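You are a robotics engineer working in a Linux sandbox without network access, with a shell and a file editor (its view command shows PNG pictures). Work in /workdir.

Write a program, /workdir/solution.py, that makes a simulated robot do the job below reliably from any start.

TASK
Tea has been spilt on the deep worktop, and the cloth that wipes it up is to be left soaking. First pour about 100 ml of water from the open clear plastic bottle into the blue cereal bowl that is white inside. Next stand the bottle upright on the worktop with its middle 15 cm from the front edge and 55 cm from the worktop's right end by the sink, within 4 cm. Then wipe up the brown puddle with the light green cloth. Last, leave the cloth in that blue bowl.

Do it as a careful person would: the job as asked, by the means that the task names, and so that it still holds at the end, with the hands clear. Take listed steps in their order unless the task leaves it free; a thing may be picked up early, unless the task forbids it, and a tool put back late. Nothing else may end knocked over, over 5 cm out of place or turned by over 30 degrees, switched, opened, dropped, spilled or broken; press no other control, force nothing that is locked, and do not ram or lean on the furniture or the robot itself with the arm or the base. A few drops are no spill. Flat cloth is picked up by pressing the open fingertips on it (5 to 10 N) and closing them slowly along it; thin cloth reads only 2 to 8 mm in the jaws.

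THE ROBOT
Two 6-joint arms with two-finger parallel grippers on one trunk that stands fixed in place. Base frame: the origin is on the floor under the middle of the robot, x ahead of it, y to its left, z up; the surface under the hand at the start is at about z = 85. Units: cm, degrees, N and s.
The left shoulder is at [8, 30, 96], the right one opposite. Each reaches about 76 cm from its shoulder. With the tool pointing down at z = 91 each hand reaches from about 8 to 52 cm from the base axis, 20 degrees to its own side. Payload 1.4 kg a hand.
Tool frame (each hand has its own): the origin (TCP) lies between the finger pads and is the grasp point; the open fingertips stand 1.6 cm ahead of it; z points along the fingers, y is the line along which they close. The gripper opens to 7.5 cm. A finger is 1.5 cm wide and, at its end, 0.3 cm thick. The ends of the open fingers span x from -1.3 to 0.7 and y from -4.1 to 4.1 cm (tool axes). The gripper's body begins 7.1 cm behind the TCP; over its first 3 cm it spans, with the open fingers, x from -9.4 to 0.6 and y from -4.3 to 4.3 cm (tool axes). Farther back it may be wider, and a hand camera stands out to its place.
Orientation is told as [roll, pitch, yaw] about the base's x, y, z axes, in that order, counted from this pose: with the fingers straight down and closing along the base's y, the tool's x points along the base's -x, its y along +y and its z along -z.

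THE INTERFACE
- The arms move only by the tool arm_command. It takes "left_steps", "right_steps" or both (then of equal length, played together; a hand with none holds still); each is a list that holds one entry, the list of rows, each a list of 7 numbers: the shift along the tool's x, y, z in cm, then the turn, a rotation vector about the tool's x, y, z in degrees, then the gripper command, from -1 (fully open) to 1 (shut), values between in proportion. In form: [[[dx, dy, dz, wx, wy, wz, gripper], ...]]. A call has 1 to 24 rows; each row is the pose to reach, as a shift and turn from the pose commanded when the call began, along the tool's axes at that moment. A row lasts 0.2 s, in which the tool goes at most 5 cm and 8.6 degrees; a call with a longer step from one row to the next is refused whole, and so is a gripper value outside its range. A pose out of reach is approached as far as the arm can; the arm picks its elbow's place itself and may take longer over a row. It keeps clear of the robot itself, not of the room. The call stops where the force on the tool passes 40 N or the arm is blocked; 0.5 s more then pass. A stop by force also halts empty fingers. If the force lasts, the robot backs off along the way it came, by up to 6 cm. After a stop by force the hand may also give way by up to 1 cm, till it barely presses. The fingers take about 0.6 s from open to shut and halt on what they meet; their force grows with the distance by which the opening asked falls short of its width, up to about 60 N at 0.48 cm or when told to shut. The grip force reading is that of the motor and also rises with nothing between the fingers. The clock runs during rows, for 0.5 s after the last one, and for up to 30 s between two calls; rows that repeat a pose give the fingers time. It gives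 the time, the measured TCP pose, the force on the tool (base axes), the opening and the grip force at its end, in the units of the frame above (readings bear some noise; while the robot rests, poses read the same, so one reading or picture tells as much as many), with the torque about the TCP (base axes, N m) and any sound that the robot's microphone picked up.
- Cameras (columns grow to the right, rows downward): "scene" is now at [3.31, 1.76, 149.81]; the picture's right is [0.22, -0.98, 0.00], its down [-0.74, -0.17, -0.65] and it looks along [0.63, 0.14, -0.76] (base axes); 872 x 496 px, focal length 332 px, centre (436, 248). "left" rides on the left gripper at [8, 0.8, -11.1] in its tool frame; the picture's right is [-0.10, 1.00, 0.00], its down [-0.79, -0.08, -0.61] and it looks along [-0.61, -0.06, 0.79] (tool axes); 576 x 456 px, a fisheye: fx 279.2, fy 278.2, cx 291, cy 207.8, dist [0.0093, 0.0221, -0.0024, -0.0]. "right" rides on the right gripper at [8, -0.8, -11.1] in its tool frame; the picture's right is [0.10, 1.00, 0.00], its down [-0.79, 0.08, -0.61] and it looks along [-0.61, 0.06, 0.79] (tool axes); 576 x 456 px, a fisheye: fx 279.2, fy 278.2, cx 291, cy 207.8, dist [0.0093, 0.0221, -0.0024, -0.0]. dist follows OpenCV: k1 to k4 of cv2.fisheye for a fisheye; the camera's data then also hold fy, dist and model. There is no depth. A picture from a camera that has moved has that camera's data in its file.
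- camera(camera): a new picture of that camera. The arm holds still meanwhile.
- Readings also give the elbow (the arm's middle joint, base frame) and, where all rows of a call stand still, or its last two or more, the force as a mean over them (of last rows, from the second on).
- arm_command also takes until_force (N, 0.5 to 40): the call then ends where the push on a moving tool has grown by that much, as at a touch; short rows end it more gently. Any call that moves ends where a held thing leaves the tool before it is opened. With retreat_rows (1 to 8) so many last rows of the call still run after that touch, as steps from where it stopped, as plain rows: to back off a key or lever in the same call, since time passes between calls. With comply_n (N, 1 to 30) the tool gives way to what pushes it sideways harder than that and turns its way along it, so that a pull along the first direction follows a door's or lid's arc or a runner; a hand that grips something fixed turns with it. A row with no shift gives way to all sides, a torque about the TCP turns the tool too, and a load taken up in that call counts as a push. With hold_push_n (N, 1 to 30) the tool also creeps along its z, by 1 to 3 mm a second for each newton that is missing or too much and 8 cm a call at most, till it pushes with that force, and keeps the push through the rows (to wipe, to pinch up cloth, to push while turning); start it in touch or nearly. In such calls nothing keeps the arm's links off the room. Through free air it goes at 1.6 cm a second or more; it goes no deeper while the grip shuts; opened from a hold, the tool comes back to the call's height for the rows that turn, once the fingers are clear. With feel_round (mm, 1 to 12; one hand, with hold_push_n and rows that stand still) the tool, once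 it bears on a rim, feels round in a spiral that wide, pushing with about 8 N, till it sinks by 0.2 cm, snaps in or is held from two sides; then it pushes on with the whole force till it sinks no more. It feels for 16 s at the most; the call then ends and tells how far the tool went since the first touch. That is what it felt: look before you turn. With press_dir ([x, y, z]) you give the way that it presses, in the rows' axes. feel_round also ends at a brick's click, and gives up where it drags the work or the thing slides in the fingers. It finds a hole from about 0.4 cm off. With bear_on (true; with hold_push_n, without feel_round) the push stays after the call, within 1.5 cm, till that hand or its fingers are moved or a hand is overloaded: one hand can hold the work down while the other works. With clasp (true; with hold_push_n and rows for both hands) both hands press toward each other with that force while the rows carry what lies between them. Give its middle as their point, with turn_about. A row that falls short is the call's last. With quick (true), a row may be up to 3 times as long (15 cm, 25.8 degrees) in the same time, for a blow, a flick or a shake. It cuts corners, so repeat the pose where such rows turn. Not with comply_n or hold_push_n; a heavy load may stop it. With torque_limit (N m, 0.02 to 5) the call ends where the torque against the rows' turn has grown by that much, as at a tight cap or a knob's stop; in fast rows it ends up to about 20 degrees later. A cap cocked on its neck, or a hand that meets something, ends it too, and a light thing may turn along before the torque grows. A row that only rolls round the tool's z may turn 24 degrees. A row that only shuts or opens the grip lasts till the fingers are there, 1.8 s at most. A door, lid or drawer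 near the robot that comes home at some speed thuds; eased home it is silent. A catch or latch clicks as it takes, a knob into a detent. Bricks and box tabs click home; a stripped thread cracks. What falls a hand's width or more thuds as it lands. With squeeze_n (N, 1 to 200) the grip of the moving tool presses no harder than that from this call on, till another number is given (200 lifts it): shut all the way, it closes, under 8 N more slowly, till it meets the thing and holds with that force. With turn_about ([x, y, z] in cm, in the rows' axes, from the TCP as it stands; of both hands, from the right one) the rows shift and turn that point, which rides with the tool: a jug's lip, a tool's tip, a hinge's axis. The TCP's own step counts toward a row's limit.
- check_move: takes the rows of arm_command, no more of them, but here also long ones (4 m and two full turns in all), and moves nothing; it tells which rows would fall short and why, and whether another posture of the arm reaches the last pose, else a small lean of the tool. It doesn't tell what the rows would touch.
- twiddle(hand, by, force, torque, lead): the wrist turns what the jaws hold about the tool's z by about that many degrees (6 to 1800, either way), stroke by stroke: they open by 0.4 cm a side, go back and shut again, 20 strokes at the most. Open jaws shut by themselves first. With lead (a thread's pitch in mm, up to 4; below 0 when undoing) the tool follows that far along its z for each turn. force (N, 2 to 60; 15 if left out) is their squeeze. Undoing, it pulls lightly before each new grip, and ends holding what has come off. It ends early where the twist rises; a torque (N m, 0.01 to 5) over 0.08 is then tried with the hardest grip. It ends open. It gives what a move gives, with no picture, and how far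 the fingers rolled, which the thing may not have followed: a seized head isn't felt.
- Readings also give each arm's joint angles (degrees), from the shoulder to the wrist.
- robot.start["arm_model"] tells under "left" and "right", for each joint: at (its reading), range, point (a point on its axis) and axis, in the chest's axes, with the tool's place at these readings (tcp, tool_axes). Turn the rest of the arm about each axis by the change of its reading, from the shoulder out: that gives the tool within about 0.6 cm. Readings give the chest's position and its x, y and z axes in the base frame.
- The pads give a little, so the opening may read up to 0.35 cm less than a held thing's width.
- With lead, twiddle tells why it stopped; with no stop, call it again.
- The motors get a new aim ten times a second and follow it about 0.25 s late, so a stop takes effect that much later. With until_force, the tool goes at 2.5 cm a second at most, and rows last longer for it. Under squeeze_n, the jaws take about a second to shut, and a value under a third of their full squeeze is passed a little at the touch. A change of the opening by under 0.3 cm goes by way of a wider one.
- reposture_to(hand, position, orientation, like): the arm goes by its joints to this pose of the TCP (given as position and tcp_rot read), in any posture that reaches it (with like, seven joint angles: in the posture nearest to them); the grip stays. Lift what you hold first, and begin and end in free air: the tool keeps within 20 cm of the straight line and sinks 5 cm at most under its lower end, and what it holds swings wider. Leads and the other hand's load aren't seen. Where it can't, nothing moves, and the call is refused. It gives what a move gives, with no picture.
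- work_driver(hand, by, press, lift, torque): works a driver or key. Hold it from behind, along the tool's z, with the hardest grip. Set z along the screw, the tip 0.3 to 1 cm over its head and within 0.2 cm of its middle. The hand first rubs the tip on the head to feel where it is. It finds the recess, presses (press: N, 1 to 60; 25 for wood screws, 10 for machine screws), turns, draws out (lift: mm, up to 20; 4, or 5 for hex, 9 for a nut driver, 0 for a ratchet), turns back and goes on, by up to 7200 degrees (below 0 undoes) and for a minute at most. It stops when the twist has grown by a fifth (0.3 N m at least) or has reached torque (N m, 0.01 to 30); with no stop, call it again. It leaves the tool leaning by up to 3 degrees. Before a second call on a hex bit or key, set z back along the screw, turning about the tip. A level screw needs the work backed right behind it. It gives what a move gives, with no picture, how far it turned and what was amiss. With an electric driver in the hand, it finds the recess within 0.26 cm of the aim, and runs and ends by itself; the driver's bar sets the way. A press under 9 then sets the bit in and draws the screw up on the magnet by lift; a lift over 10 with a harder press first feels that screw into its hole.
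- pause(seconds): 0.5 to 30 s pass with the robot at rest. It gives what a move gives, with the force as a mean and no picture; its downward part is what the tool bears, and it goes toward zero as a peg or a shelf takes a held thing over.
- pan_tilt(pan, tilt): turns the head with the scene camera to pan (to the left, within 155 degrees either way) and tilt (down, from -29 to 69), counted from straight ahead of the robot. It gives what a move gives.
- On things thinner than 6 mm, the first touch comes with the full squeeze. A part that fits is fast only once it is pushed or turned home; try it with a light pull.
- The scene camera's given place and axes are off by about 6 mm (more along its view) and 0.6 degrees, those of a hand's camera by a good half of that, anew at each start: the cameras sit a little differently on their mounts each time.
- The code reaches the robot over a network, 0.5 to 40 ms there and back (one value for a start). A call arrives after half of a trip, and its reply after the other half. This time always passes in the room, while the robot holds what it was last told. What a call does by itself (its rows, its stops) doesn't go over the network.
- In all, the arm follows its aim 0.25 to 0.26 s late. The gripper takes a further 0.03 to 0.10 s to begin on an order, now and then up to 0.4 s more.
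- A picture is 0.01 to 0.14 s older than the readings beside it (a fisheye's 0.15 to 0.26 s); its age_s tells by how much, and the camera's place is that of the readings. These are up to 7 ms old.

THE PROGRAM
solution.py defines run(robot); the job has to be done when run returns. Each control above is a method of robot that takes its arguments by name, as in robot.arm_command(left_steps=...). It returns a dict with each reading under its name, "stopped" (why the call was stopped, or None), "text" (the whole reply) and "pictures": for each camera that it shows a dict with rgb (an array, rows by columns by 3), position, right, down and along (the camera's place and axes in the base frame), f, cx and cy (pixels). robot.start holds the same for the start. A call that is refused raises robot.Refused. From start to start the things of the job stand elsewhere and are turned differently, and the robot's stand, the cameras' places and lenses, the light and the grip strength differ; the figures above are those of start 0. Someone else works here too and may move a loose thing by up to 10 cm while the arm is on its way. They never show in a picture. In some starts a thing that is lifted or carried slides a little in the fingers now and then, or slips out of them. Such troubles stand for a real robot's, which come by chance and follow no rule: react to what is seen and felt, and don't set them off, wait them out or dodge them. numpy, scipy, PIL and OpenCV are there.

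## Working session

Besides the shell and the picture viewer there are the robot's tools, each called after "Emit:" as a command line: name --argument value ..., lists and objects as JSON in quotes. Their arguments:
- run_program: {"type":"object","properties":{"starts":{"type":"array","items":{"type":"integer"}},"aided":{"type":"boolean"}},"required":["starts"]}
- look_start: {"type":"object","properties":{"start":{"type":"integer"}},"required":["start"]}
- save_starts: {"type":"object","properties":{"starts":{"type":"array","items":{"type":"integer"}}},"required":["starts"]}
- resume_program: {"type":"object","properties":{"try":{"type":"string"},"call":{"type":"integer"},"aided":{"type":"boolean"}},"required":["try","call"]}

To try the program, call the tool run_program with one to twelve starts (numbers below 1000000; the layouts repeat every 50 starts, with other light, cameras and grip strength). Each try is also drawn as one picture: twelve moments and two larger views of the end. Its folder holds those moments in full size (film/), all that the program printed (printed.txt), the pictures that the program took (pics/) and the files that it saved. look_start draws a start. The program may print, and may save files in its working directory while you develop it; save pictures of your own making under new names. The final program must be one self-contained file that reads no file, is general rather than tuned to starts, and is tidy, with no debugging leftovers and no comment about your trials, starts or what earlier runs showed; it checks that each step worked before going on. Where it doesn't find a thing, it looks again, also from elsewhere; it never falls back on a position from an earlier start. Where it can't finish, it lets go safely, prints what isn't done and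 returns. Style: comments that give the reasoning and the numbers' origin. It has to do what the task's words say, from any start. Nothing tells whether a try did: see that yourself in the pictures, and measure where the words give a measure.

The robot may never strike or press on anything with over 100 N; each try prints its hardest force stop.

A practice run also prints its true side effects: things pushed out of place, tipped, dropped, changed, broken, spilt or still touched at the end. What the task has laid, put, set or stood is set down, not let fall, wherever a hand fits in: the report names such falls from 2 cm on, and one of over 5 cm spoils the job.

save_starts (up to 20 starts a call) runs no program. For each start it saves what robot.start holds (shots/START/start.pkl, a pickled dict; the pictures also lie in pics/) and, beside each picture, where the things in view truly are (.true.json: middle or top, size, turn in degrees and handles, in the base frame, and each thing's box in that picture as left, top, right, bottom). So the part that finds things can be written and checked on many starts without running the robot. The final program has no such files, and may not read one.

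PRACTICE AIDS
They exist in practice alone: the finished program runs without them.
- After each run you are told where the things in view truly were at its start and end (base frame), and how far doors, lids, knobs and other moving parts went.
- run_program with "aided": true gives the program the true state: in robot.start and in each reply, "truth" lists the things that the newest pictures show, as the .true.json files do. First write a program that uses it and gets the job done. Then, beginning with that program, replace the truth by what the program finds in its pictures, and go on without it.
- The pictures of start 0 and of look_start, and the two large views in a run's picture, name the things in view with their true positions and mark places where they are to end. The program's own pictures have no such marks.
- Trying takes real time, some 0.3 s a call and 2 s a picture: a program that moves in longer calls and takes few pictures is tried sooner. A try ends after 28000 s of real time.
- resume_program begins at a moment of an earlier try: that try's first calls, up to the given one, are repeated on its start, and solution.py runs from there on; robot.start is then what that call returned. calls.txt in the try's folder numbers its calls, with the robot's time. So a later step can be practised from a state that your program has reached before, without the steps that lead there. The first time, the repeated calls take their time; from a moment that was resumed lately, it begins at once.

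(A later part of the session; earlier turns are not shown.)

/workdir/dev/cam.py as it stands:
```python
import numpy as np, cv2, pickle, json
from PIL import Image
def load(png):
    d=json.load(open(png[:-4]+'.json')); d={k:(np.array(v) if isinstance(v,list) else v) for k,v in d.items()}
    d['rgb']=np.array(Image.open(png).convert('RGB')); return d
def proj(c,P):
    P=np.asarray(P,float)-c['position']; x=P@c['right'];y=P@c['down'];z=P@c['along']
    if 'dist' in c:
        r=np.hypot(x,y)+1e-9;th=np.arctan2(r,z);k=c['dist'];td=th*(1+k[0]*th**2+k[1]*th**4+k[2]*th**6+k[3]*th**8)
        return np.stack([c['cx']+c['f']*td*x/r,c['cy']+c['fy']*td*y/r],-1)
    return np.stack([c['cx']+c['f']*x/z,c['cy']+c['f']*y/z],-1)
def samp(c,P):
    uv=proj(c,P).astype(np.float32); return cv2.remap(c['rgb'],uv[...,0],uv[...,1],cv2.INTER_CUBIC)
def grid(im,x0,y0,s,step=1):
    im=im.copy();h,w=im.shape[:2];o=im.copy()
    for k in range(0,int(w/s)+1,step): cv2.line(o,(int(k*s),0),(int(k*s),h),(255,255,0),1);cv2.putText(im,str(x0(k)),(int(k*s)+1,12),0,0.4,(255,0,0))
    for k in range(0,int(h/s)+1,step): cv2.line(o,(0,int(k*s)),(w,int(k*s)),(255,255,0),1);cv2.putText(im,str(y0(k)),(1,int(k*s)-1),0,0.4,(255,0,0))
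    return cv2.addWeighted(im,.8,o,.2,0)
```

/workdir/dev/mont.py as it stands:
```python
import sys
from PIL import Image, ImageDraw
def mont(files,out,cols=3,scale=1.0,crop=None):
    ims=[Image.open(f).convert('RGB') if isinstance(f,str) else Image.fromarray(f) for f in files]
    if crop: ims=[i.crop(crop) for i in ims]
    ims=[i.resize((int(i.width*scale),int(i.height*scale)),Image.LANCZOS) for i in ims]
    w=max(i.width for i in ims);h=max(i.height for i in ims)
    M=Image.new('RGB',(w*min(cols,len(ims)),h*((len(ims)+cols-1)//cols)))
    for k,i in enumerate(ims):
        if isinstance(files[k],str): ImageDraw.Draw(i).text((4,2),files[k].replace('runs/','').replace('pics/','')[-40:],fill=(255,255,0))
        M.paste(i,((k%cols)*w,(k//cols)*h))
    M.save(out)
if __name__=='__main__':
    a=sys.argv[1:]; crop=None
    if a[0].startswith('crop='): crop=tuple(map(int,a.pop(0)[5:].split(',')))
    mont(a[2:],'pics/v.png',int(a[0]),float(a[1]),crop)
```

```bash
cd /workdir && cat dev/p3_job.py
```

```text
# ---------------------------------------------------------------------------------------------
# The job
# ---------------------------------------------------------------------------------------------

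class Head:
    """The head camera, calibrated from four looks round."""

    WORK, RIGHT, LEFT, HIGH = (-5, 48), (-45, 45), (25, 45), (-5, 25)

    def __init__(self, robot):
        self.robot, self.gaze, self.mount = robot, None, np.zeros(6)
        self.cast = View(robot.start["pictures"]["scene"]).cast
        self.mount = head_mount([self.look(g) for g in (self.LEFT, self.HIGH, self.WORK, self.RIGHT)])

    def look(self, gaze=WORK):
        if gaze != self.gaze:
            self.robot.pan_tilt(pan=gaze[0], tilt=gaze[1])
            self.gaze = gaze
        return View(self.robot.camera(camera="scene")["pictures"]["scene"], self.cast).remount(self.mount)

    def locate(self, finder, name, gazes=(WORK, RIGHT, LEFT)):
        for gaze in gazes:
            found = finder(self.look(gaze))
            if found is not None:
                return found
        raise Setback(f"the {name} is not to be seen")


class BottleWork:
    """The right hand's part: take the bottle, pour, stand it on its place."""

    # The jaws take the label, a little over the water's centre of weight.
    GRIP_Z = 9.5
    # Flatter, the camera under the hand would meet the worktop; steeper, the hand would meet the neck.
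    LEAN = 70
    # The carried bottle's lowest point passes over the bowl and over the mug, which is 9.5 cm high.
    CARRY_Z = 10.5
    # Water up to 13.7 cm reaches the lip at 76 degrees, and each degree more lets out about 22 ml.
    DRY_TILT, FIRST_TILT, LAST_TILT = 62, 73, 90

    def __init__(self, arm, head):
        self.arm, self.head = arm, head
        self.place = None
        self.poured, self.dosed = 0.0, False
        self.hold = None  # The held bottle's grip point and axis, in tool axes.

    def ready(self, yaw=2):
        """Drawn back and raised, so that the head sees past the hand."""
        self.arm.move(above(self.arm.pivots[0] + 30 * heading(yaw), 14), tool_axes(yaw, self.LEAN), swing=8)

    def do(self):
        if self.place is None:
            self.place = self.head.locate(find_bottle_place, "worktop's corner",
                                          (Head.RIGHT, (-55, 40), (-35, 55)))
        self.take()
        if not self.dosed:
            self.pour()
        self.stand()
        self.withdraw()
        if length(self.head.locate(find_bottle, "bottle") - self.place) > 2.5:
            raise Setback("the bottle does not stand on its place")

    def let_go(self):
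        if self.holding():
            self.stand()
        elif self.arm.aim.grip != OPEN:
            self.arm.aim = self.arm.aim._replace(force=NO_FORCE)
            self.arm.move(grip=OPEN, rows=3)
        self.withdraw()

    def withdraw(self):
        """Straight back till the fingers are clear of the bottle, then up and off to the right."""
        arm = self.arm
        self.hold = None
        ahead = unit(arm.aim.axes[:, 2] * [1, 1, 0])
        room = length((arm.aim.position - arm.pivots[0])[:2]) - 27
        arm.move(arm.aim.position - np.clip(room, 0, 18) * ahead + 1.5 * UP, step=2)
        self.ready(-30)

    def holding(self):
        """The jaws read 0.5 cm under the body's width; on the neck or on nothing they read under 3."""
        return self.hold is not None and 4.8 < self.arm.width < 6.9

    def way_in(self, bottle, bowl):
        """The heading nearest to straight out on which the hand's camera stays off the bowl."""
        grip, best = above(bottle, self.GRIP_Z), (0, None)
        for yaw in self.arm.bearing(bottle) + np.array(sorted(range(-40, 41, 4), key=abs)):
            axes = tool_axes(yaw, self.LEAN)
            gap = min(bowl_clearance(bowl, grip - d * heading(yaw), axes) for d in range(0, 19, 2))
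            if min(gap, 2) > best[0] and self.arm.reaches(grip - heading(yaw), axes):
                best = min(gap, 2), yaw
        if best[1] is None:
            raise Setback("there is no free way to the bottle")
        return best[1]

    def sight_bottle(self, bottle):
        """The standing bottle's grip point by the hand camera. It is known to stand upright on
        the worktop, so whatever the picture says against that is put down to the arm's slack."""
        arm = self.arm
        seen = fit_label(arm.look(), above(bottle), UP)
        if seen is None:
            raise Setback("the bottle is no longer in front of the hand")
        position, axes = arm.pose()
        own_grip, own_axis = axes.T @ (seen[0] + self.GRIP_Z * seen[1] - position), axes.T @ seen[1]

        def misfit(slack):
            """Each part is divided by how well it is known."""
            position, axes = arm.pose(slack)
            off = position + axes @ own_grip - above(bottle, self.GRIP_Z)
            return np.r_[np.tanh(off[:2] / 0.8), off[2] / 0.15, (axes @ own_axis)[:2] / 0.035, slack / Arm.SLACK]

        arm.set_slack(least_squares(misfit, np.zeros(6), diff_step=1e-3).x)
        position, axes = arm.pose()
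        return position + axes @ own_grip

    def take(self):
        arm = self.arm
        # The first halt is so far off that a bottle moved 10 cm meanwhile is not met.
        bottle = self.head.locate(find_bottle, "bottle")
        for _ in range(4):
            yaw = self.way_in(bottle, self.head.locate(find_bowl, "bowl"))
            gap = min(16, length(bottle - arm.pivots[0, :2]) - 26)
            arm.move(above(bottle, self.GRIP_Z + 3) - gap * heading(yaw), tool_axes(yaw, self.LEAN))
            bottle, before = self.head.locate(find_bottle, "bottle"), bottle
            if length(bottle - before) < 1.5:
                break
        # The open jaws leave 0.5 cm on each side, so the aim is renewed twice on the way in.
        for gap in (8, 4.5, 0):
            grip = self.sight_bottle(bottle)
            if length(grip[:2] - bottle) > 2:
                raise Setback("the bottle has been moved")
            arm.move(grip - gap * heading(yaw), tool_axes(yaw, self.LEAN), step=1.5)
            arm.settle(0.35)
        arm.move(grip=SHUT, squeeze_n=40)
        self.hold = np.zeros(3), arm.pose()[1].T @ UP
        self.check_hold()
        arm.move(arm.aim.position + UP, force=self.weight(), rows=5)
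        arm.move(arm.aim.position + 3 * UP, step=0.8)
        self.check_hold()
        arm.follow([self.holding_at(above(grip - 3 * heading(yaw)), yaw)], step=1.5)

    def weight(self):
        return (BOTTLE_WEIGHT - self.poured * 0.0098) * UP

    def check_hold(self):
        """Makes sure that the bottle is in the jaws, and notes how it sits there now."""
        if not self.holding():
            raise Setback("the bottle is not in the jaws")
        view = self.arm.look()
        position, axes = self.arm.pose()
        axis = axes @ self.hold[1]
        seen = fit_label(view, position + axes @ self.hold[0] - self.GRIP_Z * axis, axis)
        if seen is not None:
            self.hold = axes.T @ (seen[0] + self.GRIP_Z * seen[1] - position), axes.T @ seen[1]

    def holding_at(self, place, yaw, tilt=0, height=None):
        """The aim that has the grip point over a place and the bottle tilted to the left about
        the heading. It is at carrying height unless told, and then never under 16 cm, since the
        gripper's body swings over the bowl's rim."""
        if height is None:
            a = np.radians(tilt)
            height = max(16, self.CARRY_Z + self.GRIP_Z * np.cos(a) + BOTTLE_R * np.sin(a))
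        axes = tool_axes(yaw, self.LEAN)
        axes = turn(-tilt * heading(yaw)) @ turn(np.degrees(np.cross(axes @ self.hold[1], UP))) @ axes
        return Aim(above(place, height) - axes @ self.hold[0], axes, SHUT, self.weight())

    def pouring_stand(self, bowl):
        """Where the grip point goes, and the heading. The mouth is 11.8 cm from the grip, so from
        14 cm away the stream falls just short of the middle. A far bowl is poured into from nearer."""
        for short in (0, 1, 2, 3):
            for yaw in self.arm.bearing(bowl) - np.arange(0, 31, 10):
                place = above(bowl) - 14 * heading(yaw + 90) - short * heading(yaw)
                if all(self.arm.reaches(*self.holding_at(place, yaw, t)[:2]) for t in (self.FIRST_TILT, 85)):
                    return place, yaw
        raise Setback("the bowl is out of reach")

    def pour(self):
        arm, tilt = self.arm, self.FIRST_TILT
        for _ in range(4):
            bowl = self.head.locate(find_bowl, "bowl")
            place, yaw = self.pouring_stand(bowl)
            # Upright, the hand reaches 4 cm less far than on its side.
            way = [self.holding_at(place - 4 * (1 - t / self.DRY_TILT) * heading(yaw), yaw, t)
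                   for t in (0, 20, 40, self.DRY_TILT)]
            arm.follow(way[:1], step=2, swing=4)
            arm.follow(way[1:], swing=5)
            for _ in range(3):
                self.check_hold()
                now = find_bowl(self.head.look())
                if self.dosed or now is None or length(now - bowl) > 1.5:
                    break
                tilt = self.dose(now, place, yaw, tilt)
            arm.follow([a._replace(force=self.weight()) for a in way[::-1]])
            if self.dosed:
                return
        raise Setback(f"the bowl shows only {self.poured:.0f} ml")

    def dose(self, bowl, place, yaw, tilt):
        """Tilts on by a degree whenever the water in the bowl rises slowly, and tilts back when it
        is about to reach the dose. Returns the tilt from which to go on, should that be needed."""
        arm, history = self.arm, []
        arm.follow([self.holding_at(place, yaw, self.FIRST_TILT - 4)], step=1, swing=3)
        arm.settle(0.6)
        arm.follow([self.holding_at(place, yaw, tilt)], swing=2)
        for _ in range(60):
            water = water_in(self.head.look(), bowl)
            if water < self.poured - 25 and self.poured > 50:
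                break  # The water's edge is lost from sight, and pouring on would be blind.
            self.poured = max(self.poured, water)
            history.append((arm.time, self.poured))
            then, less = history[-3:][0]
            flow = min((self.poured - less) / max(arm.time - then, 1), 25)
            # The flow goes on for about half a second once the arm is told to end it.
            if self.poured + 0.6 * flow > DOSE - 2 or tilt > self.LAST_TILT:
                break
            if flow < 5:
                tilt += 1
                arm.follow([self.holding_at(place, yaw, tilt)], rows=3)
            else:
                arm.pause()
        arm.follow([self.holding_at(place, yaw, self.DRY_TILT)], swing=5)
        self.poured = water_in(self.head.look(), bowl)
        self.dosed = self.poured > DOSE - 12
        return tilt - 2

    def stand(self):
        arm = self.arm
        yaw = arm.bearing(self.place)
        here = arm.aim.position
        arm.follow([self.holding_at(here, arm.bearing(here)), self.holding_at(self.place, yaw)], step=2, swing=4)
        self.check_hold()
        arm.follow([self.holding_at(self.place, yaw, height=self.GRIP_Z + 3)], step=1.5)
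        arm.settle(0.5)
        self.check_hold()
        arm.follow([self.holding_at(self.place, yaw, height=self.GRIP_Z)], step=0.6)
        # The arm gives about 1 cm for each newton: going from bearing the bottle to pressing on
        # it lightly brings it down even if the height is some cm off.
        arm.move(force=-1.0 * UP, rows=5)
        arm.move(force=NO_FORCE)
        arm.move(grip=OPEN, rows=3)
        self.hold = None


class ClothWork:
    """The left hand's part: pinch the cloth, wipe up the tea, lay the cloth in the bowl."""

    # The TCP's height when the fingertips are on the worktop.
    TOUCH_Z = 1.7
    # Beyond this lean the camera would touch the worktop before the fingertips do.
    MOST_LEAN = 45
    PRESS = -7.0 * UP

    def __init__(self, arm, head):
        self.arm, self.head = arm, head
        self.puddle = self.tea = None
        self.wiped = False

    def park(self):
        self.arm.move(above(self.arm.pivots[0] + 30 * heading(20), 13), tool_axes(20, 15), swing=8)

    def do(self):
        if self.puddle is None:
            self.tea = self.head.locate(find_puddle, "puddle")
            self.sight_puddle()
            self.puddle = self.tea
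        self.pinch()
        if not self.wiped:
            self.wipe()
        self.soak()

    def let_go(self):
        arm = self.arm
        arm.move(force=NO_FORCE, grip=OPEN, rows=3)
        self.go(arm.aim.position + 8 * UP - 3 * heading(arm.bearing(arm.aim.position)), 30)
        self.park()

    def at(self, position, least=0, force=NO_FORCE):
        """The aim with the fingers straight out from the shoulder and as steep as reach allows."""
        axes = tool_axes(self.arm.bearing(position), self.arm.least_lean(position, least))
        return Aim(position, axes, self.arm.aim.grip, force)

    def go(self, position, least=0, **options):
        self.arm.follow([self.at(position, least)], **options)

    def sight_puddle(self):
        """Finds the arm's slack: the one with which its camera sees the puddle, which is flat and
        cannot be moved, where the head sees it."""
        arm, middle = self.arm, self.tea.mean(0)
        self.go(above(middle, 12), 36)
        view = arm.look()
        position, axes = arm.pose()
        brown = np.clip(-view.tint / 0.4, 0, 1)
        inside = above(self.tea[::4])
        around = middle + mesh(np.arange(-8, 8, 0.5), np.arange(-8, 8, 0.5))
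        gaps = length(around[:, None] - self.tea).min(1)
        outside = above(around[(gaps > CELL) & (gaps < 2)])

        def match(slacks):
            poses = [arm.pose(slack) for slack in slacks]
            within, without = (view.sample(brown, np.array([position + (points - p) @ a @ axes.T for p, a in poses]))
                               for points in (inside, outside))
            return within.mean(1) - without.mean(1) - 0.02 * length(slacks / Arm.SLACK) ** 2

        slack, score = search(match, np.zeros(6), Arm.SLACK, 250, 8)
        if score < 0.3:
            raise Setback("the left hand's camera does not show the puddle")
        arm.set_slack(slack)

    def pinch_aim(self, cloth, bowl):
        """The pinch nearest to the cloth's middle that is in reach and keeps the hand off the bowl."""
        arm, middle = self.arm, cloth.mean(0)
        shifts = mesh(np.arange(-6, 6.1, 0.75), np.arange(-6, 6.1, 0.75))
        for shift in shifts[np.argsort(length(shifts))]:
            spot = above(middle + shift, self.TOUCH_Z)
            yaw = arm.bearing(spot)
            if length(cloth - spot[:2]).min() < CELL and arm.reaches(spot, tool_axes(yaw, self.MOST_LEAN)):
                lean = min(arm.least_lean(spot, 16) + 4, self.MOST_LEAN)
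                if bowl_clearance(bowl, spot, tool_axes(yaw, lean)) > 1:
                    return spot, yaw, lean
        raise Setback("the cloth is out of reach")

    def holding(self):
        return self.arm.aim.grip == SHUT and self.arm.width > 0.12

    def pinch(self):
        arm = self.arm
        cloth = self.head.locate(find_cloth, "cloth")
        spot, yaw, lean = self.pinch_aim(cloth, self.head.locate(find_bowl, "bowl"))
        self.go(spot + 10 * UP - 8 * heading(yaw), lean)
        self.go(spot + 5 * UP - 2 * heading(yaw), lean)
        arm.settle(0.6)
        seen = find_cloth(arm.look())
        if seen is None or length(seen.mean(0) - cloth.mean(0)) > 4:
            raise Setback("the cloth has been moved")
        arm.move(spot + 2 * UP, tool_axes(yaw, arm.least_lean(spot + 2 * UP, lean)), step=1.5)
        arm.move(spot, tool_axes(yaw, lean), force=self.PRESS, step=1)
        arm.move(grip=SHUT, rows=12, squeeze_n=200)
        if not self.holding():
            raise Setback("the pinch caught no cloth")

    def strokes(self, tea, bowl):
        """Strokes from side to side, 3 cm apart, over all of the tea. The pinched cloth cleans
        3 cm round the tips, and the dragged tips trail their aim by about as much."""
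        low, high = tea.min(0), tea.max(0)
        count = int(np.ceil((high[0] - low[0]) / 3))
        lines = (low[0] + high[0]) / 2 + 3 * ((count - 1) / 2 - np.arange(count))
        ends = [high[1] + 2, low[1] - 2]
        places = []
        for i, x in enumerate(lines):
            for y in ends[::1 if i % 2 == 0 else -1]:
                place = np.array([x, y])
                places.append(bowl + unit(place - bowl) * max(length(place - bowl), RIM_R + 3))
        return places

    def wipe(self):
        arm = self.arm
        aside = self.puddle.mean(0) + [2, 19]
        for _ in range(3):
            bowl = self.head.locate(find_bowl, "bowl")
            way = [self.at(above(place, self.TOUCH_Z), 24, -5 * UP) for place in self.strokes(self.tea, bowl)]
            arm.follow(way, step=1.6)
            arm.follow([self.at(above(aside, self.TOUCH_Z + 2), 24)], step=2)
            if not self.holding():
                raise Setback("the cloth has slipped out")
            view = self.head.look()
            near = GROUND[length(GROUND - self.puddle.mean(0)) < 10]
            self.tea = near[view.sample(view.tint, above(near)) < -0.15]
            if len(self.tea) < 2:
                self.wiped = True
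                return
        self.wiped = True

    def soak(self):
        arm = self.arm
        bowl = self.head.locate(find_bowl, "bowl")
        self.go(above(arm.aim.position, 22), 30, step=2)
        self.head.look(); arm.look()
        self.go(above(bowl, 22), 40, step=2)
        self.head.look(); arm.look()
        for height in np.arange(5, 11, 0.5):
            aim = self.at(above(bowl, height), 30)
            lean = np.arccos(-aim.axes[2, 2])
            if height + RIM_R / np.tan(lean) > RIM_Z + 2 and height + 11.1 * np.cos(lean) - 8 * np.sin(lean) > 4:
                break
        arm.follow([aim], step=1.2)
        self.head.look(); arm.look()
        arm.move(grip=-0.3, rows=4)
        self.go(above(bowl, 16), 40, step=1.5)
        self.park()
        self.head.look()


def attempt(robot, work, tries=2):
    for _ in range(tries):
        try:
            work.do()
            return True
        except (Setback, robot.Refused) as setback:
            print(f"Setback: {setback}.")
            work.let_go()
    return False


def run(robot):
    left, right = Arm(robot, "left"), Arm(robot, "right")
    for arm in (left, right):
        arm.move(arm.aim.position + [-6, 0, 5], step=4)
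    bottle, cloth = BottleWork(right, None), ClothWork(left, None)
    bottle.ready()
    cloth.park()
    bottle.head = cloth.head = Head(robot)
    if 'b' in PARTS: attempt(robot, bottle, 3)
    if 'c' in PARTS: attempt(robot, cloth)
```

```bash
cd /workdir && cat dev/tail.py; cat dev/mock.py; cat dev/o.sh; cat dev/show.py; cat dev/mock_extra.py
```

```text
# ---- development only ----
import pickle as _pk, time as _time, builtins as _b, traceback as _tb
np.set_printoptions(precision=2,suppress=True,linewidth=200)
_out=open('out.txt','w'); _LOG=[]; _N=[3]
def say(*a): _b.print(*a,file=_out,flush=True)
def print(*a): say('PRINT',*a); _b.print(*a)
class _Proxy:
    def __init__(s,r): s._r=r; s.start=r.start; s.Refused=r.Refused
    def __getattr__(s,name):
        def call(**kw):
            r=getattr(s._r,name)(**kw)
            _LOG.append((name,kw,{k:v for k,v in r.items() if k not in('pictures','text')}))
            if name=='camera':
                say(f"  [{len(_LOG)}] pic {kw['camera']}",*[(x['name'][:5],x['centre'],x.get('tilt')) for x in r.get('truth') or [] if x['name'] in _WATCH])
            return r
        return call
_WATCH=('water bottle','light green cloth')
_send=Arm.send
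def _send2(s,plan,o):
    t0=_time.time()
    try: _send(s,plan,o)
    finally:
        p,R=s.pose(); a=plan[-1][0]
        say(f"[{len(_LOG)}] t={s.time:.1f}",s.side[0],'p',p,'lean %.0f'%np.degrees(np.arccos(-R[2,2])),'err',p-a.position,turn_vector(R@a.axes.T).round(1),'F',a.force[2].round(1),'w',s.width,f'{_time.time()-t0:.0f}s')
Arm.send=_send2
_ss=Arm.set_slack
def _ss2(s,x): say('  slack',s.side,x); _ss(s,x)
Arm.set_slack=_ss2
def _wrap(name,fmt=lambda r:r):
    f=globals()[name]
    def g(*a,**k):
        r=f(*a,**k); say('   ',name,None if r is None else fmt(r)); return r
    globals()[name]=g
for _n in ('find_bottle','find_bowl','find_bottle_place','head_mount'): _wrap(_n)
_wrap('water_in',round); _wrap('fit_label',lambda r:np.r_[r[0],r[1],_SC[0]])
for _n in ('find_cloth','find_puddle'): _wrap(_n,lambda r:(r.mean(0),len(r)//16))
_SC=[0]; _search=search
def search(*a,**k):
    r=_search(*a,**k); _SC[0]=r[1]; return r
_ch=BottleWork.check_hold
def _ch2(s): _ch(s); say('  hold',*s.hold)
BottleWork.check_hold=_ch2
_run=run
def run(robot):
    try: _run(_Proxy(robot))
    except Exception: print(_tb.format_exc()[-600:])
    _pk.dump(_LOG,open('log.pkl','wb'))
import sys,json,pickle,time,numpy as np
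np.set_printoptions(precision=2,suppress=True,linewidth=200)
src=''.join(open(f'dev/{n}.py').read() for n in ('p1_vision','p2_arm','p3_job'))
def one(st,db=(0,0),dbo=(0,0),dc=(0,0)):
    G={'PARTS':'bc'}; exec(compile(src,'solution','exec'),G)
    s=pickle.load(open(f'shots/{st}/start.pkl','rb')); t={x['name']:x for x in json.load(open(f'shots/{st}/pics/000_scene.true.json'))['things']}
    Rot=G['Rotation'];D=G['FINGERS_DOWN']
    class R:
        start=s
        class Refused(Exception): pass
        st=dict(s); n=0; pics=0
        def arm_command(self,**kw):
            side='left' if 'left_steps' in kw else 'right'; rows=np.array(kw[side+'_steps'][0]); assert len(rows)<=24
            d=np.diff(np.vstack([np.zeros(7),rows]),axis=0)
            rr=Rot.from_rotvec(np.vstack([np.zeros(3),rows[:,3:6]]),degrees=True)
            assert np.linalg.norm(d[:,:3],axis=1).max()<=5 and np.degrees((rr[:-1].inv()*rr[1:]).magnitude().max())<=8.6
            A=Rot.from_euler('xyz',self.st[side+'_tcp_rot'],degrees=True).as_matrix()@D
            self.st[side+'_position']=np.array(self.st[side+'_position'])+A@rows[-1,:3]
            self.st[side+'_tcp_rot']=Rot.from_matrix(A@G['turn'](rows[-1,3:6])@D).as_euler('xyz',degrees=True)
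            self.st[side+'_gripper_width']=max(3.75*(1-rows[-1,6]),5.9 if side=='right' else 1.2)
            self.st['time_s']+=len(rows)*.2+.5; self.n+=1
            return dict(self.st)
        def pause(self,seconds): self.st['time_s']+=seconds; return dict(self.st)
        def pan_tilt(self,pan,tilt): return dict(self.st)
        def camera(self,camera): self.pics+=1; return dict(self.st)
    robot=R(); v=G['View'](s['pictures']['scene']); cloth=G['find_cloth'](v)+dc; tea=G['find_puddle'](v)
    goal=np.array(t['deep worktop']['top'][:2])-[25,24]; W=[0]
    def water(*a): W[0]=min(W[0]+8,100); return W[0]
    G.update(head_mount=lambda v:np.zeros(6),find_bottle_place=lambda v:goal,find_bowl=lambda v:np.array(t['cereal bowl']['centre'][:2])+dbo,
        find_bottle=lambda v:goal if W[0] else np.array(t['water bottle']['centre'][:2])+db,fit_label=lambda v,f,a:(f,a),water_in=water,find_cloth=lambda *a:cloth,find_puddle=lambda v:tea)
    G['ClothWork'].sight_puddle=lambda s:s.go(G['above'](tea.mean(0),12),36)
    exec(open('dev/mock_extra.py').read(),G,locals())
    Arm=G['Arm']; rd=Arm.read; worst=[0,None]
    def read(a,r):
        rd(a,r)
    fo=Arm.send
    def send(a,plan,o):
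        for aim,c in plan:
            m=a.solve(*aim[:2])[1]
            if m>worst[0]: worst[:]=[round(m,2),a.side,aim.position]
        fo(a,plan,o); a.joints=a.solve(*a.aim[:2])[0]-a.slack; a.reading=a.forward(a.joints)[:2]
    Arm.send=send; Arm.pause=lambda a,seconds=.5:setattr(a,'time',robot.pause(seconds)['time_s'])
    t0=time.time(); G['run'](robot); print(st,'time',round(robot.st['time_s']),'calls',robot.n,'pics',robot.pics,'worst',*worst,'cpu',round(time.time()-t0,1))
if __name__=='__main__':
    for st in (map(int,sys.argv[1:]) if sys.argv[1:] else range(38)): one(st)
#!/bin/sh
sed "s/array//g; s/  */ /g; s/\[ /[/g; s/ \]/]/g; s/, None)/)/; s/pic //" runs/$1/out.txt
import sys,glob;sys.path.insert(0,'/workdir/dev')
from mont import *
from cam import *
def tile(f,centre=(57,10,87),half=24,size=(432,342)):
    c=load(f); im=Image.fromarray(c['rgb'])
    if 'scene' in f:
        u,v=proj(c,centre); s=c['f']*half/np.linalg.norm(np.array(centre)-c['position'])
        im=im.crop((int(u-s),int(v-s*.79),int(u+s),int(v+s*.79)))
    else: im=im.rotate(180)
    im=im.resize(size,Image.LANCZOS); ImageDraw.Draw(im).text((3,2),f.split('/')[-3][-9:]+' '+f.split('/')[-1][:-4],fill=(255,255,0)); return np.array(im)
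if __name__=='__main__':
    # show.py x,y half cols files...
    xy=[float(a) for a in sys.argv[1].split(',')]; cols=int(sys.argv[3]); w=min(1728//cols,576)
    mont([tile(f,(xy+[87])[:3],float(sys.argv[2]),(w,int(w*.79))) for f in sys.argv[4:]],'/workdir/pics/v.png',cols)
```

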